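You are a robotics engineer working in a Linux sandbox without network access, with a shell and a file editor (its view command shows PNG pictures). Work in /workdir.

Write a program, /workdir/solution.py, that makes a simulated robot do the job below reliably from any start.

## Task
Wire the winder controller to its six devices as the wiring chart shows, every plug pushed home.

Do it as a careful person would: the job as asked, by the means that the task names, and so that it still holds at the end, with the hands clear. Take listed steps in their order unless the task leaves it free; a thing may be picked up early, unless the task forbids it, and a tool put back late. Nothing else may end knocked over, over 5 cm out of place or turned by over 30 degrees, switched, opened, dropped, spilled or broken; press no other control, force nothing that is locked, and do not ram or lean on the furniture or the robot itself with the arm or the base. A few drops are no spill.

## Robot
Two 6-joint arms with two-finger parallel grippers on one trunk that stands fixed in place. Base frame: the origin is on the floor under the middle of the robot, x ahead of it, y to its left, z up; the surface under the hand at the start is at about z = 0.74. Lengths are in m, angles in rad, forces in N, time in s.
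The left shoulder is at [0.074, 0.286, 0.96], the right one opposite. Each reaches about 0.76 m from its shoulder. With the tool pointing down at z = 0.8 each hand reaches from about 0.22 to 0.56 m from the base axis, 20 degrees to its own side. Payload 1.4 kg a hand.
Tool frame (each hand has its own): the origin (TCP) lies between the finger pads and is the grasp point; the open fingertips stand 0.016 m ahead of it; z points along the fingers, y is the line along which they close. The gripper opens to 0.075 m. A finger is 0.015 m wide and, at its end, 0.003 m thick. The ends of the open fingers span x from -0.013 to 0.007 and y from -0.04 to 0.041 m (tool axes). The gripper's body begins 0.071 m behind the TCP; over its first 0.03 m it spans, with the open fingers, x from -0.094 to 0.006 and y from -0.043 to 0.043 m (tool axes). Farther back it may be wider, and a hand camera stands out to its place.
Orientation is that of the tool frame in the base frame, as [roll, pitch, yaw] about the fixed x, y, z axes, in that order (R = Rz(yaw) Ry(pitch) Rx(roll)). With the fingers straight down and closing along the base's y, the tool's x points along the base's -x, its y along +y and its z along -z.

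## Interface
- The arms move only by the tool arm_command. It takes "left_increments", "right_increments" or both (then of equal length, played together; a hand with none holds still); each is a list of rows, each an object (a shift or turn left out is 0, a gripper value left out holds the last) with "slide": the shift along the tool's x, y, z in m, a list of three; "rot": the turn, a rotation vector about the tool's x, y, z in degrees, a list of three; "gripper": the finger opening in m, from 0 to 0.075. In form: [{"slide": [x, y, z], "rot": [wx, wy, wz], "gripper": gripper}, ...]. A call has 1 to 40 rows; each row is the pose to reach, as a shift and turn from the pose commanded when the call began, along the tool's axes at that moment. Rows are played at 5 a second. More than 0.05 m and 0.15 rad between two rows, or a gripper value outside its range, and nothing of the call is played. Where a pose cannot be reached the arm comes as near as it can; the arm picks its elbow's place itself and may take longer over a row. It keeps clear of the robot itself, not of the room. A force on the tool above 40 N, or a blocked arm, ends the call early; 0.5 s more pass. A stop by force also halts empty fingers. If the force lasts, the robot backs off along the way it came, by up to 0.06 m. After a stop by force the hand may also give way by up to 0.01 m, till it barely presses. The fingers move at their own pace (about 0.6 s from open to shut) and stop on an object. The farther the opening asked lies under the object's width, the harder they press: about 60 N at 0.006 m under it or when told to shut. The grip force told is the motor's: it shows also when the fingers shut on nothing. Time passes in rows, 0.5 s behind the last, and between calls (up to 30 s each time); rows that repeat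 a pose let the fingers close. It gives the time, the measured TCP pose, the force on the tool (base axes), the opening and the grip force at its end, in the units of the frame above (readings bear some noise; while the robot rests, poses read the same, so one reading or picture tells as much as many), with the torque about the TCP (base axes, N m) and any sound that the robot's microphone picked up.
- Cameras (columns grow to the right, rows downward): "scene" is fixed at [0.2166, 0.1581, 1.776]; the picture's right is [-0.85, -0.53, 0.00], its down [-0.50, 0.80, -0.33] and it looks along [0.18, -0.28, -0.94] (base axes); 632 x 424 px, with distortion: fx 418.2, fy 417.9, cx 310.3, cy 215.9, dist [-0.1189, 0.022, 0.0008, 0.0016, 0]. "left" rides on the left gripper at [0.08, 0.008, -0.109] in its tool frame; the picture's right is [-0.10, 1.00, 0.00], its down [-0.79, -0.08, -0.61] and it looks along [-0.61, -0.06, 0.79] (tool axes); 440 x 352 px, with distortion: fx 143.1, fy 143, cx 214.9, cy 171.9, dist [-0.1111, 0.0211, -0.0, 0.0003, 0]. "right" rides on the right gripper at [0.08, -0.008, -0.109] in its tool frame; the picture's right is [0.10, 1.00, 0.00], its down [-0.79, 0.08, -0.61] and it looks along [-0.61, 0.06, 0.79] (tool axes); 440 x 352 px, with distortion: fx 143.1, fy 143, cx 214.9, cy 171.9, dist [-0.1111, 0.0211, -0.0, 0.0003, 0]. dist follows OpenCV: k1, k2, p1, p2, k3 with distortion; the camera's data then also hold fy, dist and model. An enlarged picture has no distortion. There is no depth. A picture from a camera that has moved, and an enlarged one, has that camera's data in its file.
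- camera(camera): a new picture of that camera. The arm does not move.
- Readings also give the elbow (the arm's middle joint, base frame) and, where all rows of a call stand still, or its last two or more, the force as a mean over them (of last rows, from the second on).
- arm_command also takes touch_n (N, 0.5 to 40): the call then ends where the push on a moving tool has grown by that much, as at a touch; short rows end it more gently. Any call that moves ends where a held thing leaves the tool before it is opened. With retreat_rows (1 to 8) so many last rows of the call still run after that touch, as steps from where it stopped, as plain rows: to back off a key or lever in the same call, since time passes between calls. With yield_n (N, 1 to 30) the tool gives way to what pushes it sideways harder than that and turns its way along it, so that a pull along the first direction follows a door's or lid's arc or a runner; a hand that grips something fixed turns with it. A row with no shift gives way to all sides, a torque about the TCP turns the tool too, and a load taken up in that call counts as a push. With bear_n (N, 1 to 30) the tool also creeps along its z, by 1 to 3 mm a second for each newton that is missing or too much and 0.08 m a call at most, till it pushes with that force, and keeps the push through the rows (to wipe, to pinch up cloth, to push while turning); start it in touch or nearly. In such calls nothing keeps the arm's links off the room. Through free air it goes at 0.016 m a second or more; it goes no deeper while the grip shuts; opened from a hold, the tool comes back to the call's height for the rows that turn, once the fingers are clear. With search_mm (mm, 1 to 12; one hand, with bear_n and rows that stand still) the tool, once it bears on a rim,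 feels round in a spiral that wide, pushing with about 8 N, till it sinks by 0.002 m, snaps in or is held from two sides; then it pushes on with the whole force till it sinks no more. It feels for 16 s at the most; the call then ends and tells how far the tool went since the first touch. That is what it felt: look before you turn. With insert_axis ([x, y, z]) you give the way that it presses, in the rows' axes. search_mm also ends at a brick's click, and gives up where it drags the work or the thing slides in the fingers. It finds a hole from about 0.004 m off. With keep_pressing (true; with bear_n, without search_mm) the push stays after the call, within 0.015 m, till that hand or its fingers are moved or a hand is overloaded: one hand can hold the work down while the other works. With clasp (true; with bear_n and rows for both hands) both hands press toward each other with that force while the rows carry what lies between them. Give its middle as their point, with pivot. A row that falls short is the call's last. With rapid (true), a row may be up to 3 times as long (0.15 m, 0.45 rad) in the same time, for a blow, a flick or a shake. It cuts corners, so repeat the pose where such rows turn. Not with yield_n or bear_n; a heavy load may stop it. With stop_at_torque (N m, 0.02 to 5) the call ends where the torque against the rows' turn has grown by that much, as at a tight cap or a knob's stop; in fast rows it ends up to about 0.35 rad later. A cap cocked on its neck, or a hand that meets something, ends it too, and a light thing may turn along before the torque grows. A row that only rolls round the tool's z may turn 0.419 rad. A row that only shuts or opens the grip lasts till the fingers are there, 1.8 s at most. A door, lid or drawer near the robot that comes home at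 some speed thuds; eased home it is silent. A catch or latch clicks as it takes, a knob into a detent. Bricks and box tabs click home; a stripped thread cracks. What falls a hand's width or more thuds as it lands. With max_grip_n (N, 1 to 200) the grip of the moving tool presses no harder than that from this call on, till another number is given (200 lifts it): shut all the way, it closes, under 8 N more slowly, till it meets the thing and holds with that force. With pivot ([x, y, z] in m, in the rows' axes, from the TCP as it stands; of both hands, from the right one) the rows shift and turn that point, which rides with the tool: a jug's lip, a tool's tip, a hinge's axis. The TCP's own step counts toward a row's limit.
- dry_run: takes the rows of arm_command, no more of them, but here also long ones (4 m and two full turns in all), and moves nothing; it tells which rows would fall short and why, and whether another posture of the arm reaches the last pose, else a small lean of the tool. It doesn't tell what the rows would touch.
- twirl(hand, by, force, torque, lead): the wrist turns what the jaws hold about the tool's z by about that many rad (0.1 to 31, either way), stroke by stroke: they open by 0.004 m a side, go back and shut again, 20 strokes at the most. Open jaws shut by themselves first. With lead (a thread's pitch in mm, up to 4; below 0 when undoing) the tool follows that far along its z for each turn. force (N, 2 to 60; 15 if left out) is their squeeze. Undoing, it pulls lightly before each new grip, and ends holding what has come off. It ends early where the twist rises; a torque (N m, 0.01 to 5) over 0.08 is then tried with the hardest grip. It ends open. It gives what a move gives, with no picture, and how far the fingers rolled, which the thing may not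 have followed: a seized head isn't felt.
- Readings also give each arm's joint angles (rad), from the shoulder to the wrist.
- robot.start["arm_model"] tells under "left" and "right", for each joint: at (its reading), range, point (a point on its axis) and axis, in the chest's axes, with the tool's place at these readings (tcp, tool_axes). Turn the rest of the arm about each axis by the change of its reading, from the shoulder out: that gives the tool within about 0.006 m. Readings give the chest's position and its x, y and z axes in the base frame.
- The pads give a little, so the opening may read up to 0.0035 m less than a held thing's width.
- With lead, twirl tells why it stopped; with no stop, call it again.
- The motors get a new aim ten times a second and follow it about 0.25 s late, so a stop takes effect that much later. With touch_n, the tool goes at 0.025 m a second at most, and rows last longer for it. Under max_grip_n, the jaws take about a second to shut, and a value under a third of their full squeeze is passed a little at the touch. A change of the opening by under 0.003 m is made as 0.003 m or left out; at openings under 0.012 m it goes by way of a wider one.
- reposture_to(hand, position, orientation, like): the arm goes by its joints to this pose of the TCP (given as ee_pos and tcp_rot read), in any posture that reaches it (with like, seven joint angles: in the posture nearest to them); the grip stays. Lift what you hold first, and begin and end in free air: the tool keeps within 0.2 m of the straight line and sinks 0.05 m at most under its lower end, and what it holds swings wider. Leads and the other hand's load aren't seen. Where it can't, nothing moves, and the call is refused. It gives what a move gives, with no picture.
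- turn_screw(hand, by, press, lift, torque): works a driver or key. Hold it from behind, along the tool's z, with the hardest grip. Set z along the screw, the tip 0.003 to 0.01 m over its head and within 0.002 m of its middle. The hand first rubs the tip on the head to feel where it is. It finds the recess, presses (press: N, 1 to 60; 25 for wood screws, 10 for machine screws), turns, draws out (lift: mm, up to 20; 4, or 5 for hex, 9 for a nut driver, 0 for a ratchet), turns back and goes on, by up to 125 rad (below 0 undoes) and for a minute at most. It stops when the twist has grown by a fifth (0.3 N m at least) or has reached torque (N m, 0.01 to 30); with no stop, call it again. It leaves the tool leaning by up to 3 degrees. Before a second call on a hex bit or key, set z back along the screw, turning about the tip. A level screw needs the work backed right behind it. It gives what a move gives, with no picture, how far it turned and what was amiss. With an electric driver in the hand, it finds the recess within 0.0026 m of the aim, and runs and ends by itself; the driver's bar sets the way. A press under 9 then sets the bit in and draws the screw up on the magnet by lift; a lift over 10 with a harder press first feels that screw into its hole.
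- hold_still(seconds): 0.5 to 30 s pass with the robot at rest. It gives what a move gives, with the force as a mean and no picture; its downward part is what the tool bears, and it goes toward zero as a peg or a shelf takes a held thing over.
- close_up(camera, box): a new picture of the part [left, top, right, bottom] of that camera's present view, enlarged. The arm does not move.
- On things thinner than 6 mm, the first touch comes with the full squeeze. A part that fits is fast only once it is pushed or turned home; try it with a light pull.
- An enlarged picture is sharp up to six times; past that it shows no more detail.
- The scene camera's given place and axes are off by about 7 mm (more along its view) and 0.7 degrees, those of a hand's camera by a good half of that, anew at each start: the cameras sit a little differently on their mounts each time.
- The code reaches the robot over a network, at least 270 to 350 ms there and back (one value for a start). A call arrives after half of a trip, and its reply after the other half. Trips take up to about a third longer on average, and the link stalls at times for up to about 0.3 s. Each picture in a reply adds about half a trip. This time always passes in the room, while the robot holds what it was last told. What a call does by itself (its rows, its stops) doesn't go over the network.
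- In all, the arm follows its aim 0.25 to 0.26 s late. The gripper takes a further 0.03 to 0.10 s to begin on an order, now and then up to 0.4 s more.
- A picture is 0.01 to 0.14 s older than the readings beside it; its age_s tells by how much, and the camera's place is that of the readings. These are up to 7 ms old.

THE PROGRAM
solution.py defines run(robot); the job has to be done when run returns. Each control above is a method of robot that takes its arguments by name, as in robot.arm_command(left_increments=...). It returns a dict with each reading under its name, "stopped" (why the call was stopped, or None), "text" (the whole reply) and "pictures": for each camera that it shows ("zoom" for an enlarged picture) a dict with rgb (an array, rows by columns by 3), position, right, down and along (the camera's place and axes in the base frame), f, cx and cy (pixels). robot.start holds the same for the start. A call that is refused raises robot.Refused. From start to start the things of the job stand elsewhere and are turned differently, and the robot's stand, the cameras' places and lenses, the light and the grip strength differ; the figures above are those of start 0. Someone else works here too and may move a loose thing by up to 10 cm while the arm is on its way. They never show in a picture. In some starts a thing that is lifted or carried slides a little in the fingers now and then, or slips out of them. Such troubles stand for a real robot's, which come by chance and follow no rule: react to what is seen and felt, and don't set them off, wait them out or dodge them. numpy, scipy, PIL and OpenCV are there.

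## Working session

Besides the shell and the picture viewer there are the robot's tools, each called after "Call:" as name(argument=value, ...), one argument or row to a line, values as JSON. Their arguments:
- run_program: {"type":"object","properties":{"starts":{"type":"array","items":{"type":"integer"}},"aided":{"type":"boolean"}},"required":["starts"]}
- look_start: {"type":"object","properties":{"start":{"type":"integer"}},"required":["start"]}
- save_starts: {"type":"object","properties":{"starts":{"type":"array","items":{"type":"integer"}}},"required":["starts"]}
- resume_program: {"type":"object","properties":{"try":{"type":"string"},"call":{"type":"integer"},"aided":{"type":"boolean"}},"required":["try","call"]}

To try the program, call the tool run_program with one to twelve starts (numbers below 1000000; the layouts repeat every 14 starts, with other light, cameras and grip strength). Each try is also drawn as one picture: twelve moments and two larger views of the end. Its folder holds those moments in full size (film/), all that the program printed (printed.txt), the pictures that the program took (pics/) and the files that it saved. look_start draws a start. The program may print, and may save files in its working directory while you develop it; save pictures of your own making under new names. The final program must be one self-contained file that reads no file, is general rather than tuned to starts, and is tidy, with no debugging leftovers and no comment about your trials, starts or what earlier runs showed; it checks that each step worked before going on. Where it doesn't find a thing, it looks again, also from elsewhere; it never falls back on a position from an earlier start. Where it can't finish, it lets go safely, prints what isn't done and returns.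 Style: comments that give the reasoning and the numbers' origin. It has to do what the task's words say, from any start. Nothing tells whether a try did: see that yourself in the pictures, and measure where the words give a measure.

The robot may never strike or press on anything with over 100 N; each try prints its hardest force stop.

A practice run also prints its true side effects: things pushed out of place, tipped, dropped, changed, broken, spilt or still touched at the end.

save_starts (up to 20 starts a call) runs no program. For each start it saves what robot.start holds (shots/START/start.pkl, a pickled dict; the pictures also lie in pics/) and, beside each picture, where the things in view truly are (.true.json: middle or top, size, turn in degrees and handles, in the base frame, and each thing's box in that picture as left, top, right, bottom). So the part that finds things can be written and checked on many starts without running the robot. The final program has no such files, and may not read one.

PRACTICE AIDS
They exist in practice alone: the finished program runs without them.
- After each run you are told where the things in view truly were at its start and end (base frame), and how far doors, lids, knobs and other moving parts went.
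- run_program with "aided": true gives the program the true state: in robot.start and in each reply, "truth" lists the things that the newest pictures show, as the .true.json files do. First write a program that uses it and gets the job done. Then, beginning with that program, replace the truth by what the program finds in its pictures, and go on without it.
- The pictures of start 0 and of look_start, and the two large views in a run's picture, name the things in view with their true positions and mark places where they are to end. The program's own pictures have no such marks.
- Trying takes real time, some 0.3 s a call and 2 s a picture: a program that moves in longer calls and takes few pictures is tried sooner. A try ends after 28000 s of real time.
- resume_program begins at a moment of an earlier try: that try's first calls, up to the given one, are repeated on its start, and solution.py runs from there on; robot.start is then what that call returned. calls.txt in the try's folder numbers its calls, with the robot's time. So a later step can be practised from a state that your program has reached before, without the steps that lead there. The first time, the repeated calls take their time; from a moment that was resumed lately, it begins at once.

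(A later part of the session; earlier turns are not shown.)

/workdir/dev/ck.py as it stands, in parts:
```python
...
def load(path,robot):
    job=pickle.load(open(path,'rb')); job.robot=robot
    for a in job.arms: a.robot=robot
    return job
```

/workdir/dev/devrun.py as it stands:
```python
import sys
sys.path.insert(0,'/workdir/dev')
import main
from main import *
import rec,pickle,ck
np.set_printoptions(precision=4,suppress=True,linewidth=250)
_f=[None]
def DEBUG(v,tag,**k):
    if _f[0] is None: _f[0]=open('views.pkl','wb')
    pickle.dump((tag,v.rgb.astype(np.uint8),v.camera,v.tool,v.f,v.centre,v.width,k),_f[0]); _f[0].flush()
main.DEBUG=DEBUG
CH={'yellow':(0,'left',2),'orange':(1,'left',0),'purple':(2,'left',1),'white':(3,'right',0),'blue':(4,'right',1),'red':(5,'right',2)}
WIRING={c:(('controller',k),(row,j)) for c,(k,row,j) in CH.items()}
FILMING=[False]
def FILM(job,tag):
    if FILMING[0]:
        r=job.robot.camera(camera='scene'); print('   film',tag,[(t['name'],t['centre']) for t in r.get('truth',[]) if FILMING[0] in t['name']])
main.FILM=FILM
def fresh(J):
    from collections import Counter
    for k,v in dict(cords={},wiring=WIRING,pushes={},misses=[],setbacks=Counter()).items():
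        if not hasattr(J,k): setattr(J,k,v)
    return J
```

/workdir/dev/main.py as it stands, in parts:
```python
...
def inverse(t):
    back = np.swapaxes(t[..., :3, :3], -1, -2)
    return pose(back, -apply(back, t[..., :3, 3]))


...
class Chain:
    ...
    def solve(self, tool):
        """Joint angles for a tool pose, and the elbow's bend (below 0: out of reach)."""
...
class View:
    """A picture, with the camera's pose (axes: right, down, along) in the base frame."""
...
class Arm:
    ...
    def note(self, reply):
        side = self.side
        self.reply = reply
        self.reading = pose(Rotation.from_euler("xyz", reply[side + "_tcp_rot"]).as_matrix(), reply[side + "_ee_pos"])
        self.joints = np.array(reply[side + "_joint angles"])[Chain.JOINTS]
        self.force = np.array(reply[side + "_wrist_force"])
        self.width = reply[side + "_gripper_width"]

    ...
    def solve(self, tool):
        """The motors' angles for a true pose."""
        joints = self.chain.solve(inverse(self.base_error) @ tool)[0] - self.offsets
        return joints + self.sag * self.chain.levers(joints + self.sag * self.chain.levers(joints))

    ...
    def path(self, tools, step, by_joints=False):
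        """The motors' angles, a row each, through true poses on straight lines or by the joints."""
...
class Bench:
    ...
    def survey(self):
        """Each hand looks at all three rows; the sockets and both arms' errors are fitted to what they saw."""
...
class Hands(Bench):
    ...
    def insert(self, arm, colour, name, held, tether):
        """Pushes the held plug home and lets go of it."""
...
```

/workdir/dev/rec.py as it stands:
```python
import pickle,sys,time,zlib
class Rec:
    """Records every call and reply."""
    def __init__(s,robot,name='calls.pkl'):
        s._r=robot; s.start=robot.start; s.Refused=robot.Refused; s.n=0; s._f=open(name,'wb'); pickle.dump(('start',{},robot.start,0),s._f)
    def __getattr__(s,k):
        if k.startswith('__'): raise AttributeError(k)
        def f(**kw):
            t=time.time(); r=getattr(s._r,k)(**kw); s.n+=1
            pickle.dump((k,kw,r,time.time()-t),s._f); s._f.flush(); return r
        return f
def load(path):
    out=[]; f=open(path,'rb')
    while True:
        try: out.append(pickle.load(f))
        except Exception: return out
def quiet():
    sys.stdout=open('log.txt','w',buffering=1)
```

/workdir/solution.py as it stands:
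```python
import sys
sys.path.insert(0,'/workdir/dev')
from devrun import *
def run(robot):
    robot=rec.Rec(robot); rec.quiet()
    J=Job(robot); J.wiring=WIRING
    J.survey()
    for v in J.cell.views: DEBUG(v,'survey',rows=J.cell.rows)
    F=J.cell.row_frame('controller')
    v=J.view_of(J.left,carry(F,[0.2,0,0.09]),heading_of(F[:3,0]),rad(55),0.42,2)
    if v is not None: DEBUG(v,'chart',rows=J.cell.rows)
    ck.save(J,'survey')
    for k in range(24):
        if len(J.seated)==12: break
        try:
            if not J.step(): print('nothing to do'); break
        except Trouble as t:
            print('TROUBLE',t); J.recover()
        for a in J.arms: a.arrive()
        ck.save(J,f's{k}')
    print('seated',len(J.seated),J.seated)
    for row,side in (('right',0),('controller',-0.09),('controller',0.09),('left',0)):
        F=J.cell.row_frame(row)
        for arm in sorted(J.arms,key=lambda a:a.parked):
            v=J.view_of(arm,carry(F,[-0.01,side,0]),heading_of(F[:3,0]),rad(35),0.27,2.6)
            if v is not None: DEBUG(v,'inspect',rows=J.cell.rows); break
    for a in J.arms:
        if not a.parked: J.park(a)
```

```bash
cd /workdir; for r in 018 019; do cat runs/${r}_start0/solution.py; cat runs/${r}_start0/printed.txt runs/${r}_start0/log.txt 2>/dev/null | cut -c1-220 | head -70; done
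```

```text
import sys
sys.path.insert(0,'/workdir/dev')
from exp import *
def run(robot):
    robot,J,arm,held,socket=setup(robot,'017_start0','s0.ck',57,32,('right',2),5)
    def tool_at(depth,rot=(0,0,0)):
        return socket@back_by(-0.004)@pose(turn(np.radians(rot)),np.zeros(3))@back_by(0.004)@back_by(NUT_FRONT)@back_by(PIN_LENGTH-depth)@inverse(held)
    def press(tools,forces,tag=''):
        path=arm.solve(np.asarray(tools))
        done=arm.run(path,winding=arm.winding(path,held[:3,3],np.outer(forces,socket[:3,0])))
        P=inverse(socket)@arm.tool@held
        print(tag,f"press {forces[-1]:.0f}: tip",np.round(carry(P,PIN_TIP*AHEAD)*1000,1),"rot",np.round(np.degrees(turn_vector(P[:3,:3])),1),"F",np.round(arm.force@socket[:3,:3],1),'M',np.round(np.array(arm.reply['right_torque'])@socket[:3,:3],2),arm.heard,(arm.reply["stopped"] or "")[:80])
        return 'snap' in arm.heard or not done
    def pic(tag):
        v=arm.look(socket[:3,3],2); DEBUG(v,tag)
        r=robot.camera(camera='scene'); print('    ',[t for t in r['truth'] if t['name']=='red plug' and t['centre'][1]<-0.3])
    pic('free')
    count=24; turns=np.arange(count)*2*math.pi/7; radii=0.003*np.interp(np.arange(count),[-1,0.75*count,count-1],[0,1,0])
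    spiral=shifted(tool_at(0.005),apply(socket[:3,:3],radii[:,None]*np.column_stack([0*turns,np.cos(turns),np.sin(turns)])))
    press([tool_at(-0.003),tool_at(0.001),*spiral,*[tool_at(0.008)]*2],[0,1.5,*[3]*count,8,8])
    pic('8')
    press([tool_at(0.012)]*3,[18]*3); pic('18')
    for rot in ((0,-3,0),(0,-6,0),(0,3,0),(0,0,3),(0,0,-3),(20,0,0),(-20,0,0),(0,0,0)):
        if press([tool_at(0.012,rot)]*3,[18]*3,str(rot)): break
    else:
        for f in (26,31,35,39):
            if press([tool_at(0.012)]*3,[f]*3): break
    pic('end')
     [{'name': 'red plug', 'centre': [0.336, -0.402, 0.782], 'size': [0.017, 0.017, 0.056], 'yaw': 180.0, 'tilt': 90, 'foot_top_z': [0.774, 0.791]}]
 press 8: tip [7.  0.7 1. ] rot [ 0.3 -0.   0.5] F [-9.4  3.1  1.3] M [-0.01 -0.07 -0.03]  
     [{'name': 'red plug', 'centre': [0.335, -0.416, 0.782], 'size': [0.017, 0.017, 0.056], 'yaw': 180.0, 'tilt': 89, 'foot_top_z': [0.774, 0.791]}]
 press 18: tip [13.   1.4  2.2] rot [-0.1 -0.8  0.3] F [-17.5  -2.8   1.9] M [ 0.13 -0.04 -0.03]  
     [{'name': 'red plug', 'centre': [0.335, -0.419, 0.782], 'size': [0.017, 0.017, 0.056], 'yaw': 180.0, 'tilt': 90, 'foot_top_z': [0.774, 0.791]}]
(0, -3, 0) press 18: tip [13.4  0.8  1.8] rot [ 0.2 -3.3 -0.4] F [-14.8   0.7   3.9] M [0.   0.37 0.08]  
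(0, -6, 0) press 18: tip [13.1  0.4  2.2] rot [ 0.3 -5.5 -0.2] F [-12.7  -1.    5.5] M [-0.01  0.82  0.12]  
(0, 3, 0) press 18: tip [13.9  1.1  1.9] rot [0.1 1.8 0.2] F [-19.3   0.5  -3.3] M [ 0.13 -0.17 -0.08]  
(0, 0, 3) press 18: tip [14.3  0.7  1.9] rot [ 0.4 -0.   2.4] F [-15.2   3.6  -0.1] M [0.09 0.36 0.01]  
(0, 0, -3) press 18: tip [14.4  0.5  1.7] rot [ 0.  -0.1 -3.2] F [-14.   -2.6   0.8] M [0.16 0.34 0.14]  
(20, 0, 0) press 18: tip [17.4 -0.9  2.8] rot [19.5 -1.3 -0.1] F [-17.3   3.6  -0.5] M [-0.08 -0.01  0.1 ] snap 
     [{'name': 'red plug', 'centre': [0.335, -0.424, 0.782], 'size': [0.017, 0.017, 0.056], 'yaw': 180.0, 'tilt': 90, 'foot_top_z': [0.771, 0.793]}]
import sys
sys.path.insert(0,'/workdir/dev')
from exp import *
def run(robot):
    robot,J,arm,held,socket=setup(robot,'017_start0','s0.ck',57,32,('right',2),5)
    def tool_at(depth,rot=(0,0,0)):
        return socket@back_by(-0.004)@pose(turn(np.radians(rot)),np.zeros(3))@back_by(0.004)@back_by(NUT_FRONT)@back_by(PIN_LENGTH-depth)@inverse(held)
    def press(tools,forces,tag=''):
        path=arm.solve(np.asarray(tools))
        done=arm.run(path,winding=arm.winding(path,held[:3,3],np.outer(forces,socket[:3,0])))
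        P=inverse(socket)@arm.tool@held
        print(tag,f"press {forces[-1]:.0f}: tip",np.round(carry(P,PIN_TIP*AHEAD)*1000,1),"rot",np.round(np.degrees(turn_vector(P[:3,:3])),1),"F",np.round(arm.force@socket[:3,:3],1),'M',np.round(np.array(arm.reply['right_torque'])@socket[:3,:3],2),arm.heard,(arm.reply["stopped"] or "")[:80])
        return 'snap' in arm.heard or not done
    def pic(tag):
        v=arm.look(socket[:3,3],2); DEBUG(v,tag)
        r=robot.camera(camera='scene'); print('    ',[t for t in r['truth'] if t['name']=='red plug' and t['centre'][1]<-0.3])
    pic('free')
    count=24; turns=np.arange(count)*2*math.pi/7; radii=0.003*np.interp(np.arange(count),[-1,0.75*count,count-1],[0,1,0])
    spiral=shifted(tool_at(0.005),apply(socket[:3,:3],radii[:,None]*np.column_stack([0*turns,np.cos(turns),np.sin(turns)])))
    press([tool_at(-0.003),tool_at(0.001),*spiral,*[tool_at(0.008)]*2],[0,1.5,*[3]*count,8,8])
    pic('8')
    press([tool_at(0.012)]*3,[18]*3); pic('18')
    for rot in ((-5,0,0),(-10,0,0),(-15,0,0),(-20,0,0),(-10,0,0),(0,0,0),(10,0,0),(20,0,0)):
        if press([tool_at(0.012,rot)]*3,[18]*3,str(rot)): break
    pic('end')
     [{'name': 'red plug', 'centre': [0.336, -0.402, 0.782], 'size': [0.017, 0.017, 0.056], 'yaw': 180.0, 'tilt': 90, 'foot_top_z': [0.774, 0.791]}]
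 press 8: tip [7.1 0.6 1.1] rot [ 0.2 -0.2  0.5] F [-9.7  1.8  1. ] M [ 0.   -0.13 -0.04]  
     [{'name': 'red plug', 'centre': [0.335, -0.416, 0.782], 'size': [0.017, 0.017, 0.056], 'yaw': 180.0, 'tilt': 90, 'foot_top_z': [0.774, 0.791]}]
 press 18: tip [13.   1.3  2.3] rot [ 0.3 -0.8  0.4] F [-18.9  -0.7   1.5] M [ 0.08 -0.15 -0.06]  
     [{'name': 'red plug', 'centre': [0.335, -0.419, 0.782], 'size': [0.017, 0.017, 0.056], 'yaw': 180.0, 'tilt': 90, 'foot_top_z': [0.774, 0.791]}]
(-5, 0, 0) press 18: tip [13.8  1.2  1.4] rot [-4.5 -0.2 -0.4] F [-14.9  -2.4   1. ] M [0.14 0.32 0.04]  
(-10, 0, 0) press 18: tip [14.2  1.3  1.1] rot [-9.4 -0.4 -0.7] F [-15.   -4.1   1.4] M [ 0.16  0.28 -0.04]  
(-15, 0, 0) press 18: tip [14.2  1.6  1. ] rot [-14.3  -0.1  -0.7] F [-14.2  -3.7   0.7] M [ 0.14  0.36 -0.05]  
(-20, 0, 0) press 18: tip [14.3  1.2  0.8] rot [-19.4  -0.2  -0.7] F [-14.5  -3.1  -0.8] M [ 0.13  0.32 -0.08]  
(-10, 0, 0) press 18: tip [17.1  1.9  1.9] rot [-9.6 -1.6 -0. ] F [-16.    4.1  -2.2] M [ 0.05  0.15 -0.01] snap 
     [{'name': 'red plug', 'centre': [0.335, -0.424, 0.782], 'size': [0.017, 0.017, 0.056], 'yaw': 179.0, 'tilt': 91, 'foot_top_z': [0.772, 0.792]}]
```

```bash
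cd /workdir; cat runs/013_start0/log.txt | cut -c1-1200 | head -50; grep -h "Connection\|Relaying\|press\|TROUBLE" runs/020_start0/log.txt | cut -c1-175 | sed -n 50,190p
```

```text
16 F [-0.8  4.1 -1.7] | tip [-3.2 -2.  -0.8] [-0.2  0.  -0.2] | moved [-0.2 -0.2  0. ] [ 0.   0.1 -0.5] 0.98 socket [ 0.   0.  -0.2] 0.96 w 0.0148 None []
9 F [-1.6  3.9 -1.4] | tip [ 1.5 -2.7 -0.6] [-0.4  0.4  0.3] | moved [-0.2 -0.1  0.1] [ 0.  -0.1 -0.4] 0.91 socket [0.  0.  0.4] 0.96 w 0.0148 None []
search F [-8.8 -0.1  0.5] | tip [ 4.7  1.1 -7.9] [-1.9  9.1  3.1] | moved [-0.3 -0.1 -0. ] [ 0.   0.3 -0.3] 0.94 socket [-0.  -0.8  2. ] 0.92 w 0.0148 None ['the right tool went since the first touch: [0.0017, -0.001, 0.0009]']
19.39999999999999 time: 99.1
left_ee_pos: [0.2523, 0.4569, 0.998]
left_tcp_rot: [-3.112, -0.017, -2.597]
left_wrist_force: [-1.3, -1.5, -0.3]
left_mean force: [-1.51, -1.58, -1.15]
left_torque: [0.05, 0.01, 0.0]
left_gripper_width: 0.0751
left_gripper_force: 0.1
left_joint angles: [-0.679, 0.094, 0.0, 1.66, 1.408, 1.545, -0.134]
left_elbow: [0.095, 0.3279, 1.2229]
right_ee_pos: [0.4252, -0.4064, 0.7896]
right_tcp_rot: [-3.129, 0.454, 1.602]
right_wrist_force: [-2.1, 9.4, -2.2]
right_mean force: [0.01, 8.76, 0.55]
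right_torque: [-0.02, -0.08, -0.04]
right_gripper_width: 0.0148
right_gripper_force: 60.3
right_joint angles: [-0.197, 0.572, 0.0, 1.874, 0.597, 2.016, 1.323]
right_elbow: [0.2199, -0.332, 1.182]
right joints allow a turn about the tool's z of: [0.698, -3.491]
the right tool went since the first touch: [0.0017, -0.001, 0.0009]
chest position: [0.0, 0.0, 0.9601]
chest axes: [[1.0, 0.0, 0.0], [0.0, 1.0, -0.0002], [0.0, 0.0002, 1.0]] dict_keys(['stopped', 'text', 'time', 'left_ee_pos', 'left_tcp_rot', 'left_wrist_force', 'left_mean force', 'left_torque', 'left_gripper_width', 'left_gripper_force', 'left_joint angles', 'left_elbow', 'right_ee_pos', 'right_tcp_rot', 'right_wrist_force', 'right_mean force', 'right_torque', 'right_gripper_width', 'right_gripper_force', 'right_joint angles', 'right_elbow', "right joints allow a turn about the tool's z of", 'the right tool went since the first touch', 'chest position', 'chest axes', 'pictures'])
hold F [-9.5 -1.9 -2.5] | tip [ 4.7  1.2 -7.9] [-1.9  9.1  3.1] | moved [-0.2 -0.1 -0.1] [-0.   0.3 -0.2] 0.94 socket [-0.  -0.8  2. ] 0.92 w 0.0148 None []
open F [-4.6 -1.5 -1.9] | tip [28.6  1.3  1.5] [-1.3  5.2  1. ] | moved [ 0.7 -0.9  1.1] [ 0.  -3.   0.6] 0.26 socket [ 0.  -0.4  1.4] 0.90 w 0.0349 None []
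  press 8: lag 0.048 tip [ 7.9 -1.9  1. ] rot [-0.9 -0.5 -0.5] F [-16.4  -2.4   4. ] M [ 0.01 -0.28 -0.06]  
  press 21: lag 0.120 tip [11.2 -5.2  1.1] rot [-1.7  0.4 -0.5] F [-25.   -2.3   3. ] M [ 0.1  -0.14  0.04]  
  press 26: lag 0.148 tip [12.6 -5.   0.8] rot [-0.8  0.6 -0.4] F [-27.1  -3.1   0.8] M [ 0.14 -0.12  0.18]  
  press 31: lag 0.175 tip [  2.3  -3.  -12.4] rot [-1.5  3.8  1.1] F [-1.9 -0.6 -0.4] M [0.06 0.08 0.02]  stopped in row 12 (right hand): the arm was blocked; the com
  press -4: lag 0.022 tip [ 1.9 -1.7 -8.8] rot [-0.9  1.   0.1] F [-1.2 -1.1  1.1] M [ 0.04 -0.01  0.01]  
TROUBLE the white plug did not go home
Connection white right cost -1.9 [35.  0.  0.] False ('controller', 3) [0.466 0.039] 92 spot None t 498.6
  press 8: lag 0.056 tip [11.2 -1.3  4.3] rot [-0.7 -0.8 -0.3] F [-12.3  -2.8  -0.9] M [-0.04 -0.01 -0.02]  
  press 21: lag 0.143 tip [19.9 -4.3  6.5] rot [ 0.2 -1.4 -1. ] F [-19.7  -3.2  -1.7] M [0.21 0.01 0.03] snap 
Connection red right cost 3.1 [35.  0.  0.] False ('controller', 5) [0.313 0.025] 68 spot None t 533.3
  press 8: lag 0.060 tip [ 5.  -0.4  1.5] rot [-0.2  0.8  0. ] F [-12.7   0.6   1.9] M [-0.03 -0.06 -0.06]  
  press 8: lag 0.059 tip [ 3.9 -1.3  1.7] rot [-0.3  1.4  0.3] F [-11.6   1.1   0.3] M [ 0.    0.   -0.06]  
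  press 8: lag 0.059 tip [ 4.  -0.4  1.8] rot [-0.4  1.1  0.3] F [-12.4  -0.2   1.9] M [-0.02 -0.07 -0.01]  
  press 21: lag 0.149 tip [ 6.4 -1.   0.9] rot [-0.1  2.  -0.1] F [ 0.1 -0.1 -3.6] M [-0.12  0.14 -0.01]  stopped in row 12 (right hand): the arm was blocked; the com
  press -4: lag 0.024 tip [ 3.6  0.2 -0.4] rot [-0.   0.8  0.1] F [-4.1 -1.1  3.5] M [ 0.08 -0.14 -0.05]  
  press 8: lag 0.059 tip [ 5.5 -2.1  5. ] rot [-0.2  0.6 -0. ] F [-11.4  -1.1  -0.5] M [ 0.01  0.02 -0.06]  
  press 21: lag 0.149 tip [ 4.8 -1.4  2.7] rot [-0.3  2.1 -0.1] F [ 0.3  1.6 -5.1] M [-0.13  0.17 -0.04]  stopped in row 12 (right hand): the arm was blocked; the com
  press -4: lag 0.024 tip [ 3.3 -0.2  1.9] rot [-0.2  0.5 -0. ] F [-4.3 -1.4  3.2] M [ 0.04 -0.15 -0.02]  
TROUBLE the red plug did not go home
Connection blue right cost 4.4 [35.  8. 12.] False ('right', 1) [ 0.515 -0.285] -96 spot [ 0.3634 -0.021   0.7483] t 611.1
  press 8: lag 0.040 tip [ 4.2 -1.4 -3.7] rot [-0.5  0.2  0.5] F [-9.1  2.8 -1.5] M [-0.03 -0.09 -0.08]  
  press 8: lag 0.040 tip [11.   0.   1.1] rot [-0.2 -1.3  0.3] F [-8.7  2.2  0.4] M [-0.02 -0.1   0.  ]  
  press 21: lag 0.098 tip [20.8 -0.2  2.5] rot [ 0.6 -1.9 -0.8] F [-17.4  -3.1  -3.6] M [0.22 0.37 0.02] snap 
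Connection red right cost 4.5 [35.  0.  0.] False ('controller', 5) [0.319 0.024] 67 spot None t 664.6
  press 8: lag 0.060 tip [ 5.1 -0.4  1.9] rot [-0.1  1.   0.1] F [-11.3  -0.2   0.3] M [-0.    0.01 -0.04]  
  press 21: lag 0.149 tip [ 7.6 -0.8  0.7] rot [-0.2  2.3  0.1] F [ 1.2  0.2 -3.5] M [-0.05  0.19 -0.04]  stopped in row 12 (right hand): the arm was blocked; the com
  press -4: lag 0.024 tip [ 4.5  0.5 -0.4] rot [0.2 0.6 0.5] F [-2.5 -0.5  2.8] M [ 0.12 -0.12 -0.02]  
  press 8: lag 0.059 tip [ 5.9 -0.9  4.4] rot [-0.5  0.5 -0. ] F [-10.4  -0.1   0.9] M [ 0.05 -0.07 -0.01]  
  press 21: lag 0.149 tip [11.5 -2.8  5.6] rot [-0.1  0.7 -0.3] F [-25.   -0.4  -0.8] M [ 0.14  0.06 -0.03]  
  press 26: lag 0.184 tip [ 7.3 -0.7  2.3] rot [0.1 2.  0.1] F [-0.5  0.4 -5. ] M [-0.17  0.18 -0.04]  stopped in row 12 (right hand): the arm was blocked; the com
  press -4: lag 0.024 tip [5.4 0.1 1.4] rot [0.1 0.2 0.2] F [-2.6 -0.7  2.6] M [ 0.05 -0.19 -0.01]  
  press 8: lag 0.060 tip [11.  -1.3  7.2] rot [-0.2 -0.7 -0.2] F [-10.5   1.    0.3] M [-0.01 -0.04  0.01]  
  press 21: lag 0.151 tip [13.7 -3.3 10. ] rot [-0.3  0.1 -0.3] F [-22.6  -1.6  -2.1] M [0.12 0.12 0.06]  
  press 26: lag 0.186 tip [-1.5 -1.8  2.8] rot [-0.5  3.8  0. ] F [-2.3 -0.  -0.9] M [0.01 0.07 0.01]  stopped in row 12 (right hand): the arm was blocked; the com
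  press -4: lag 0.024 tip [ -2.5  -2.2 -13.2] rot [-0.7  2.3  0.2] F [-6.6 -1.7  1.5] M [ 0.07 -0.07 -0.02]  
  press 8: lag 0.060 tip [13.2 -1.6  2. ] rot [ 0.1 -1.4 -0.2] F [-9.8 -1.7 -4.6] M [0.1  0.2  0.06]  
  press 21: lag 0.151 tip [14.2 -0.6 -0.3] rot [-0.2  0.1  0.3] F [-0.   1.  -3.4] M [-0.05  0.18 -0.01]  stopped in row 12 (right hand): the arm was blocked; the com
  press -4: lag 0.024 tip [-4.1 -0.5 -6.7] rot [-0.3  2.7  0.5] F [-0.4  0.3  1.8] M [ 0.   -0.08 -0.05]  
TROUBLE the red plug did not go home
Connection blue right cost 5.7 [35. 22.  0.] False ('controller', 4) [ 0.45 -0.16] -27 spot None t 762.7
  press 8: lag 0.058 tip [ 7.3 -1.   2.5] rot [-0.3  0.3  0. ] F [-9.6 -0.2  0.3] M [0.02 0.   0.  ]  
  press 21: lag 0.147 tip [11.1 -0.9  1.2] rot [ 0.   1.1 -0.1] F [ 0.3 -0.1 -3. ] M [-0.03  0.14 -0.03] snap stopped in row 12 (right hand): the arm was blocked; the com
Connection red right cost 5.6 [35.  0.  0.] False ('controller', 5) [0.338 0.028] 69 spot None t 793.9
  press 8: lag 0.059 tip [ 5.4 -0.2  2. ] rot [-0.4  0.7 -0.2] F [-10.7  -1.1   0.8] M [ 0.08 -0.07 -0.06]  
  press 21: lag 0.149 tip [ 8.5 -0.6  1.2] rot [-0.4  1.8 -0.3] F [ 0.4  0.5 -3.4] M [-0.04  0.23  0.  ]  stopped in row 12 (right hand): the arm was blocked; the com
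  press -4: lag 0.024 tip [5.2 0.5 0.1] rot [0.1 0.3 0.3] F [-3.  -0.7  2.9] M [ 0.08 -0.14 -0.01]  
  press 8: lag 0.059 tip [ 4.3 -1.1  4.3] rot [-0.4  0.9  0. ] F [-11.7  -0.3   1. ] M [ 0.   -0.04 -0.03]  
  press 21: lag 0.148 tip [ 5.4 -1.4  3.2] rot [-0.1  2.   0.1] F [ 0.4  1.  -4.5] M [-0.09  0.17  0.  ]  stopped in row 12 (right hand): the arm was blocked; the com
  press -4: lag 0.024 tip [ 3.8 -0.6  2.3] rot [0.2 0.4 0.1] F [-3.8 -0.1  2.7] M [ 0.08 -0.16 -0.01]  
  press 8: lag 0.059 tip [11.2 -0.6  2.9] rot [-0.1 -0.3  0. ] F [-4.1  1.2 -2.2] M [-0.03  0.12 -0.08]  
  press 21: lag 0.149 tip [11.9  0.8  1.5] rot [ 1.6  0.8 -0.1] F [-1.6 -1.  -2.6] M [ 0.09 -0.35 -0.06]  stopped in row 12 (right hand): the arm was blocked; the com
  press -4: lag 0.024 tip [10.3  0.6  1. ] rot [ 0.  -0.7  0.2] F [-1.  -0.   0.1] M [ 0.07 -0.11 -0.02]  
Connection orange right cost 5.5 [35.  0.  0.] False ('left', 0) [0.319 0.212] 93 spot [ 0.3023 -0.1605  0.7483] t 862.7
  press 8: lag 0.056 tip [9.6 0.8 1.2] rot [ 0.2 -0.2  0.3] F [-12.5   2.8  -0.8] M [-0.03 -0.08  0.02]  
  press 21: lag 0.145 tip [15.1  0.9  0.6] rot [ 0.3 -0.  -0.1] F [ 4.2 -1.8 -1.5] M [-0.03  0.17 -0.06] snap stopped in row 13 (right hand): the arm was blocked; the com
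Connection orange right cost -1.5 [35.  0.  0.] False ('controller', 1) [ 0.319 -0.102] -6 spot None t 904.6
TROUBLE the fingers were held up
Connection purple right cost 10.9 [35.  0.  0.] False ('left', 1) [ 0.505 -0.003] 73 spot [ 0.3023 -0.1605  0.7483] t 918.6
TROUBLE the fingers were held up
Connection yellow right cost 10.7 [35.  0.  0.] False ('controller', 0) [0.398 0.055] 98 spot [ 0.3023 -0.1605  0.7483] t 934.7
  press 8: lag 0.051 tip [10.  -2.1  1.5] rot [-0.5 -0.3 -0.3] F [-9.  -1.6 -1. ] M [-0.05  0.02  0.  ]  
  press 21: lag 0.132 tip [20.8 -7.1  3. ] rot [ 0.1 -0.4 -1.2] F [-25.3  -7.9  -2.7] M [0.31 0.09 0.18] snap 
Connection yellow left cost 2.1 [29.  0.  0.] False ('left', 2) [ 0.34  -0.176] -73 spot None t 60.1
TROUBLE the yellow plug cannot be pushed home as it is held
Relaying yellow left cost -1.0 [0. 0. 0.] False [ 0.313  -0.0215] False 0.16599999999999998 landing [ 0.3023 -0.1605] [-0.5   -0.866] t 1008.1
Relaying yellow left cost 0.6 [0. 0. 0.] False [ 0.3124 -0.0399] False 0.126 landing [ 0.3023 -0.1605] [-0.5   -0.866] t 1030.1
Connection orange left cost -0.1 [35.  0.  0.] False ('controller', 1) [ 0.31  -0.125] -23 spot None t 1051.5
TROUBLE the fingers were held up
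Relaying yellow left cost 2.5 [10.  0.  0.] False [ 0.3426 -0.115 ] False 0.10599999999999998 landing [ 0.3779 -0.0811] [-0.5   -0.866] t 1064.0
TROUBLE the fingers shut on the wrong thing
Relaying yellow left cost 4.7 [0. 0. 0.] False [ 0.3429 -0.0957] False 0.126 landing [ 0.3779 -0.0811] [-0.5   -0.866] t 1082.6
Connection yellow left cost 10.5 [22.  0. 24.] False ('left', 2) [ 0.404 -0.07 ] -172 spot None t 1104.5
  press 8: lag 0.053 tip [12.5 -0.3 -0.7] rot [-0.4 -1.3  0. ] F [-10.1  -6.   -0.7] M [-0.02 -0.05  0.03]  
  press 21: lag 0.119 tip [24.5 -1.4 -0.2] rot [-0.2 -1.7  0.9] F [-17.9  -4.4  -0.9] M [-0.01  0.33  0.03] snap 
Connection purple right cost 15.9 [35. -8.  0.] False ('left', 1) [ 0.572 -0.453] -74 spot [ 0.3021 -0.1805  0.7483] t 977.5
TROUBLE the fingers were held up
```

```bash
cd /workdir; cat > dev/t40.py <<'E'
import sys; sys.path.insert(0,'/workdir/dev')
from devrun import *
for run in ('020_start0','020_start5'):
    C=rec.load(f'runs/{run}/calls.pkl')
    for i,c in enumerate(C):
        if i and 'out of reach' in c[2].get('text',''):
            k=[k for k in c[2] if 'out of reach' in k][0]
            print(run,i,len(list(c[1].values())[0]),'|',k,'|',str(c[2][k])[:420])
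E
python3 dev/t40.py; cat dev/t34.py
```

```text
020_start0 313 7 | right hand out of reach, approached as far as the arm can | row 7 (row 7: the arm would meet the robot's body; short by 0.015 m and 0.035 rad)
020_start0 315 6 | right hand out of reach, approached as far as the arm can | row 1 (row 1: the arm would meet the robot's body; short by 0.004 m and 0.017 rad)
020_start0 318 7 | right hand out of reach, approached as far as the arm can | row 7 (row 7: joint 4 at its end (1 is at the shoulder); short by 0.016 m and 0.017 rad)
020_start0 375 6 | left hand out of reach, approached as far as the arm can | row 6 (row 6: the arm would meet the robot's body; short by 0.017 m and 0.017 rad)
020_start0 377 7 | left hand out of reach, approached as far as the arm can | row 2 (row 2: the arm would meet the robot's body; short by 0.01 m and 0.017 rad)
020_start0 380 4 | left hand out of reach, approached as far as the arm can | row 3 (row 3: joint 4 at its end (1 is at the shoulder); short by 0.023 m and 0.052 rad)
020_start5 48 9 | right hand out of reach, approached as far as the arm can | row 9 (row 9: the arm would meet the robot's body; short by 0.029 m and 0.052 rad)
020_start5 50 8 | right hand out of reach, approached as far as the arm can | row 2 (row 2: the arm would meet the robot's body; short by 0.005 m and 0.0 rad)
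020_start5 53 6 | right hand out of reach, approached as far as the arm can | row 5 (row 5: joint 4 at its end (1 is at the shoulder); short by 0.008 m and 0.017 rad)
020_start5 55 8 | right hand out of reach, approached as far as the arm can | row 1 (row 1: joint 4 at its end (1 is at the shoulder); short by 0.011 m and 0.017 rad)
020_start5 57 14 | right hand out of reach, approached as far as the arm can | row 1 (row 1: joint 4 at its end (1 is at the shoulder); short by 0.02 m and 0.035 rad)
020_start5 59 37 | right hand out of reach, approached as far as the arm can | row 1 (row 1: joint 4 at its end (1 is at the shoulder); short by 0.024 m and 0.105 rad)
020_start5 61 15 | right hand out of reach, approached as far as the arm can | row 1 (row 1: joint 4 at its end (1 is at the shoulder); short by 0.032 m and 0.14 rad)
020_start5 157 16 | right hand out of reach, approached as far as the arm can | row 15 (row 15: the arm would meet the robot's body; short by 0.007 m and 0.035 rad)
020_start5 159 9 | right hand out of reach, approached as far as the arm can | row 2 (row 2: the arm would meet the robot's body; short by 0.005 m and 0.017 rad)
020_start5 162 8 | right hand out of reach, approached as far as the arm can | row 7 (row 7: joint 4 at its end (1 is at the shoulder); short by 0.013 m and 0.035 rad)
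020_start5 164 8 | right hand out of reach, approached as far as the arm can | row 1 (row 1: joint 4 at its end (1 is at the shoulder); short by 0.012 m and 0.017 rad)
020_start5 166 9 | right hand out of reach, approached as far as the arm can | row 2 (row 2: joint 4 at its end (1 is at the shoulder); short by 0.042 m and 0.07 rad)
020_start5 168 33 | right hand out of reach, approached as far as the arm can | row 1 (row 1: joint 4 at its end (1 is at the shoulder); short by 0.038 m and 0.052 rad)
020_start5 170 12 | right hand out of reach, approached as far as the arm can | row 1 (row 1: joint 4 at its end (1 is at the shoulder); short by 0.047 m and 0.052 rad)
020_start5 279 9 | right hand out of reach, approached as far as the arm can | row 9 (row 9: the arm would meet the robot's body; short by 0.026 m and 0.087 rad)
020_start5 281 8 | right hand out of reach, approached as far as the arm can | row 1 (row 1: the arm would meet the robot's body; short by 0.013 m and 0.035 rad)
020_start5 284 8 | right hand out of reach, approached as far as the arm can | row 7 (row 7: joint 4 at its end (1 is at the shoulder); short by 0.006 m and 0.035 rad)
020_start5 286 8 | right hand out of reach, approached as far as the arm can | row 1 (row 1: joint 4 at its end (1 is at the shoulder); short by 0.021 m and 0.017 rad)
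020_start5 288 14 | right hand out of reach, approached as far as the arm can | row 1 (row 1: joint 4 at its end (1 is at the shoulder); short by 0.02 m and 0.035 rad)
020_start5 290 40 | right hand out of reach, approached as far as the arm can | row 1 (row 1: joint 4 at its end (1 is at the shoulder); short by 0.03 m and 0.105 rad)
020_start5 292 14 | right hand out of reach, approached as far as the arm can | row 1 (row 1: joint 4 at its end (1 is at the shoulder); short by 0.037 m and 0.14 rad)
# exact command tracking against readings
from devrun import *
for run in ('020_start0','020_start5'):
    C=rec.load(f'/workdir/runs/{run}/calls.pkl'); J=ck.load(f'/workdir/runs/{run}/survey.ck',None)
    cmd={}
    for a in J.arms: a.note(C[0][2]); cmd[a.side]=a.reading.copy()
    out=[]
    for n,(k,kw,r,t) in enumerate(C):
        if k!='arm_command': continue
        s='left' if 'left_increments' in kw else 'right'; a=getattr(J,s); rows=kw[s+'_increments']
        P=[cmd[s]@pose(turn(np.radians(x['rot'])),x['slide']) for x in rows]
        Q=a.chain.solve(np.array([cmd[s]]+P))[0]
        going=np.zeros(6)
        for d in np.diff(Q,axis=0): going=np.clip(going+d/0.01,-1,1)
        cmd[s]=P[-1]; a.note(r); bad=bool(r['stopped']) or 'out of reach' in r['text']
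        lag=Q[-1]-a.chain.solve(a.reading)[0]
        if n<130 and run=='020_start0': print(n,s,len(rows),'bad' if bad else '','lag mrad',np.round(lag*1000),'going',np.round(going,1),'tcp',np.round((a.reading-cmd[s])[:3,3]*1000,1),'w',a.width)
        if bad: cmd[s]=a.reading.copy()
```

```bash
cd /workdir; cat > dev/t41.py <<'E'
import sys; sys.path.insert(0,'/workdir/dev')
from devrun import *
C=rec.load(f'runs/020_start0/calls.pkl')
for i in (55,56): print(C[i][0],list(C[i][2].keys()),list(C[i][2]['pictures'].keys()),C[i][3]); 
print(C[56][2]['text']); print({k:v for k,v in C[56][2]['pictures']['zoom'].items() if k!='rgb'})
J=ck.load('runs/020_start0/survey.ck',None)
import collections
tt=collections.defaultdict(float); n=collections.Counter(); rows=0
for c in C[1:]:
    tt[c[0]]+=c[3]; n[c[0]]+=1
    if c[0]=='arm_command': rows+=len(list(c[1].values())[0])
print(tt,n,rows)
for i in range(2,140):
    if C[i][0]=='close_up' and C[i-1][0]=='arm_command':
        s=C[i][1]['camera']; a=getattr(J,s); a.note(C[i-1][2]); v=View(C[i][2]['pictures']['zoom']); R=v.camera@inverse(a.mount)
        print(i,s,np.round((R-a.reading)[:3,3]*1000,1),np.round((a.chain.solve(R)[0]-a.chain.solve(a.reading)[0])*1000,1),np.round((a.joints-a.chain.solve(a.reading)[0])*1000,1))
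print(J.right.sag,J.left.sag)
E
python3 dev/t41.py
```

```text
arm_command ['stopped', 'text', 'time', 'left_ee_pos', 'left_tcp_rot', 'left_wrist_force', 'left_torque', 'left_gripper_width', 'left_gripper_force', 'left_joint angles', 'left_elbow', 'right_ee_pos', 'right_tcp_rot', 'right_wrist_force', 'right_torque', 'right_gripper_width', 'right_gripper_force', 'right_joint angles', 'right_elbow', "right joints allow a turn about the tool's z of", 'chest position', 'chest axes', 'pictures'] [] 29.947015047073364
close_up ['stopped', 'text', '3.86 times; it has an f, cx and cy of its own', 'pictures'] ['zoom'] 3.5680296421051025
3.86 times; it has an f, cx and cy of its own
{'position': array([ 0.3935, -0.2599,  0.8343]), 'right': array([-0.0832,  0.9964, -0.017 ]), 'down': array([0.286 , 0.0403, 0.9574]), 'along': array([ 0.9547,  0.0747, -0.2884]), 'f': 551.8, 'cx': 242.6, 'cy': 160.2, 'age_s': 0.04}
defaultdict(<class 'float'>, {'arm_command': 6004.977096796036, 'close_up': 318.6984577178955}) Counter({'arm_command': 295, 'close_up': 136}) 3970
3 right [ 0.6  0.2 -0.2] [-1.8  2.2 -1.9 -0.5 -2.7 -1.7] [-0.6 -0.3  0.2  0.9 -0.3 -0.5]
6 right [0.7 0.  0.4] [-0.1  2.  -4.   2.2  1.5  0.6] [ 0.  -0.9  0.7 -0.6  0.4 -0.1]
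9 right [ 0.2 -0.5  0.6] [-2.2 -1.  -1.7  0.4 -1.3 -2.5] [-0.3  1.5 -1.4 -0.5 -0.3 -0.3]
12 right [-0.3 -0.6 -0.1] [-1.9  0.5 -0.5  1.1 -0.4 -1.3] [-1.2  0.9 -0.1  0.7  1.8 -0.1]
14 right [-0.1  1.1  0.5] [ 2.7  2.4 -6.1  3.5  2.6  1.2] [ 0.5 -1.8 -0.6  2.  -0.1 -1. ]
17 left [-0.3 -0.1  0.4] [ 0.7 -1.5  1.3 -0.7  1.3  1.5] [ 1.2  1.6 -3.4  0.9  1.5  0.9]
20 left [ 0.2 -0.2  0.2] [-0.1  0.5 -1.5  0.8  0.3  0.9] [ 2.2  0.4 -3.2  2.   1.1  0.9]
23 left [ 0.3  0.3 -0.3] [-0.6  1.3 -0.9 -0.2  1.2 -0.7] [ 1.5  1.9 -2.3  2.5  0.4  2. ]
26 left [ 0.1 -0.1  0.4] [ 0.2 -0.8 -0.6 -0.   0.5 -2. ] [-0.1  0.1 -1.4  0.6 -0.6  1.3]
28 left [ 0.3 -0.2  0.2] [-0.6  0.  -0.4 -1.8 -3.4 -6.3] [ 0.3  0.9 -1.5 -0.2  0.3 -0.1]
30 left [-0.8 -0.1 -1.2] [ 1.3  3.9 -2.5  2.5 -1.1 -1.3] [  0.6   5.6 -11.5   6.4  -0.9  -0.3]
32 left [0.3 0.5 0.6] [-1.1 -0.2 -2.2  2.1  1.   0.6] [ 1.6  0.7 -3.7  2.8  1.8  0.6]
35 right [-0.2  1.  -0.2] [ 1.8  2.4 -3.5  0.8  0.9  1.8] [-0.8 -1.4  1.7 -1.2  0.2 -0.1]
40 right [-0.4 -0.9  0.1] [-3.9 -0.5 -0.3  0.6 -1.3 -3.7] [-0.4  0.3 -1.5  1.  -0.3 -1. ]
43 right [-0.3 -0.8  0.2] [-1.8 -1.3  1.5 -1.9  1.5 -3.4] [-0.  -1.   2.2 -1.8 -0.5 -0.9]
48 right [ 0.2  0.4 -0.1] [ 0.7  2.2 -2.6  1.6 -0.7  0.2] [-0.8  0.5  0.1  1.1 -0.2  0.3]
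50 right [-0.9  0.9  0.2] [ 2.1  1.8 -3.9  2.  -1.7 -0.3] [ 0.6 -1.8  1.2 -0.5  0.8 -0. ]
52 right [ 0.4  0.7 -0.1] [ 0.2  2.8 -3.9  1.5  0.2  1.1] [-1.3 -1.   1.5 -1.5 -0.5 -1. ]
56 right [1.2 0.  0.3] [-0.1  2.9 -7.3  5.2  0.4  0.4] [-0.4 -0.4  0.9 -0.   0.9 -0.4]
59 right [ 0.1  0.  -0.1] [-0.1  0.9 -1.5  1.3 -0.4 -0.4] [-0.8 -1.5  0.7  2.5 -1.4  0.1]
62 right [ 0.4  0.6 -0.3] [ 2.1  2.6 -3.5  2.4  3.6  4.4] [-0.3 -0.6  0.3  0.1  1.3 -0.2]
65 right [ 0.6  0.5 -0.1] [ 1.1  1.8 -2.2 -0.6  0.8  0.4] [-1.7 -1.2  0.9  0.6 -0.7 -1. ]
71 right [ 0.  -0.  -0.1] [ 0.8  5.3 -9.   7.6  2.6  2. ] [ 0.6 -1.9  2.9  0.3  1.5  0.8]
73 right [ 0.2 -0.7  0.1] [-1.6  1.5 -2.5  2.   0.4 -0.6] [-0.3 -0.2 -0.6  1.8  0.8 -2.9]
75 right [0.2 0.9 0.1] [ 1.9  1.8 -2.8  0.1  2.2  2.3] [-0.4 -1.2  2.1 -2.1  1.5  0.7]
79 right [0.3 0.2 0.2] [ 0.4  0.4 -1.7  1.3  0.   0.1] [ 0.3 -0.6  1.9 -0.2 -0.7  0.1]
82 right [ 0.4 -0.  -0.2] [-0.6  2.5 -4.3  3.8 -1.9 -1.6] [-0.9 -0.7 -0.1  1.4 -3.3 -1.5]
85 right [2.3 0.5 0.5] [ 0.9  2.2 -2.4 -8.   1.5  1. ] [-0.5 -1.2  0.4 -1.2 -0.   0.2]
90 right [ 0.7 -0.5 -0.1] [-1.5  2.  -3.2  1.3 -1.5 -1.4] [-2.7 -1.1  0.5 -0.3 -0.3 -1.1]
97 right [ 0.4  0.  -0.5] [-1.3  2.2 -1.7  0.2 -2.1 -2.2] [-0.1 -1.9  2.3 -1.5 -1.7 -0.9]
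99 right [ 0.3 -0.4 -0.3] [-0.8  2.  -1.5  0.5  1.6  2.6] [-0.3 -0.  -0.   0.6  0.4 -0. ]
101 right [0.9 1.2 0.8] [  0.   13.3 -29.3  15.8  -0.2  -0.4] [-1.5  1.5 -2.6  3.6 -0.5 -1.8]
106 right [-0.7 -0.3 -0.3] [-1.3 -0.3  1.5  0.7 -1.6  0.4] [-0.9  0.3 -1.6  1.4 -1.6  1.7]
109 right [-0.3 -0.4  0.2] [-1.5 -2.2  3.1 -2.9 -1.3 -3.5] [-1.1 -0.6  2.  -1.6 -1.1 -2.2]
114 right [-0.   0.1 -0.2] [ 0.7  1.4 -1.1  1.2  1.2  0.7] [-1.3  0.1  1.   0.2  0.5 -0. ]
116 right [-0.5  0.6 -0.3] [ 1.4  1.3 -0.8 -0.4 -0.7 -1.4] [-0.3 -2.7  5.4 -1.4  0.4 -1.1]
118 right [-0.6  0.3 -0.6] [ 1.9  2.  -1.5  2.   1.2  1.9] [ 0.4 -1.1  0.6  1.2 -0.3  0.3]
122 right [0.6 0.4 0.1] [ 0.9  2.  -4.3  2.9  0.4  0. ] [-1.7 -1.1  1.1 -1.1 -0.4  0.2]
125 right [ 0.5 -0.3 -0.1] [-0.6  1.9 -3.5  2.5 -0.1 -1.3] [-1.9 -1.1  0.1  0.9  0.7 -0.8]
128 right [ 0.5 -0.1 -0.2] [-0.6  2.6 -4.6  3.7 -0.8 -0.9] [-0.  -0.3 -0.2  1.3 -0.4 -1. ]
133 right [ 0.7 -0.1  0. ] [-0.4  2.2 -4.5  3.1 -0.2 -0.5] [-0.6 -0.9  0.3 -1.  -0.  -0.3]
[ 0.      0.0107  0.0272  0.109   0.1456 -0.    ] [ 0.      0.0284  0.0424  0.0652  0.0929 -0.    ]
```

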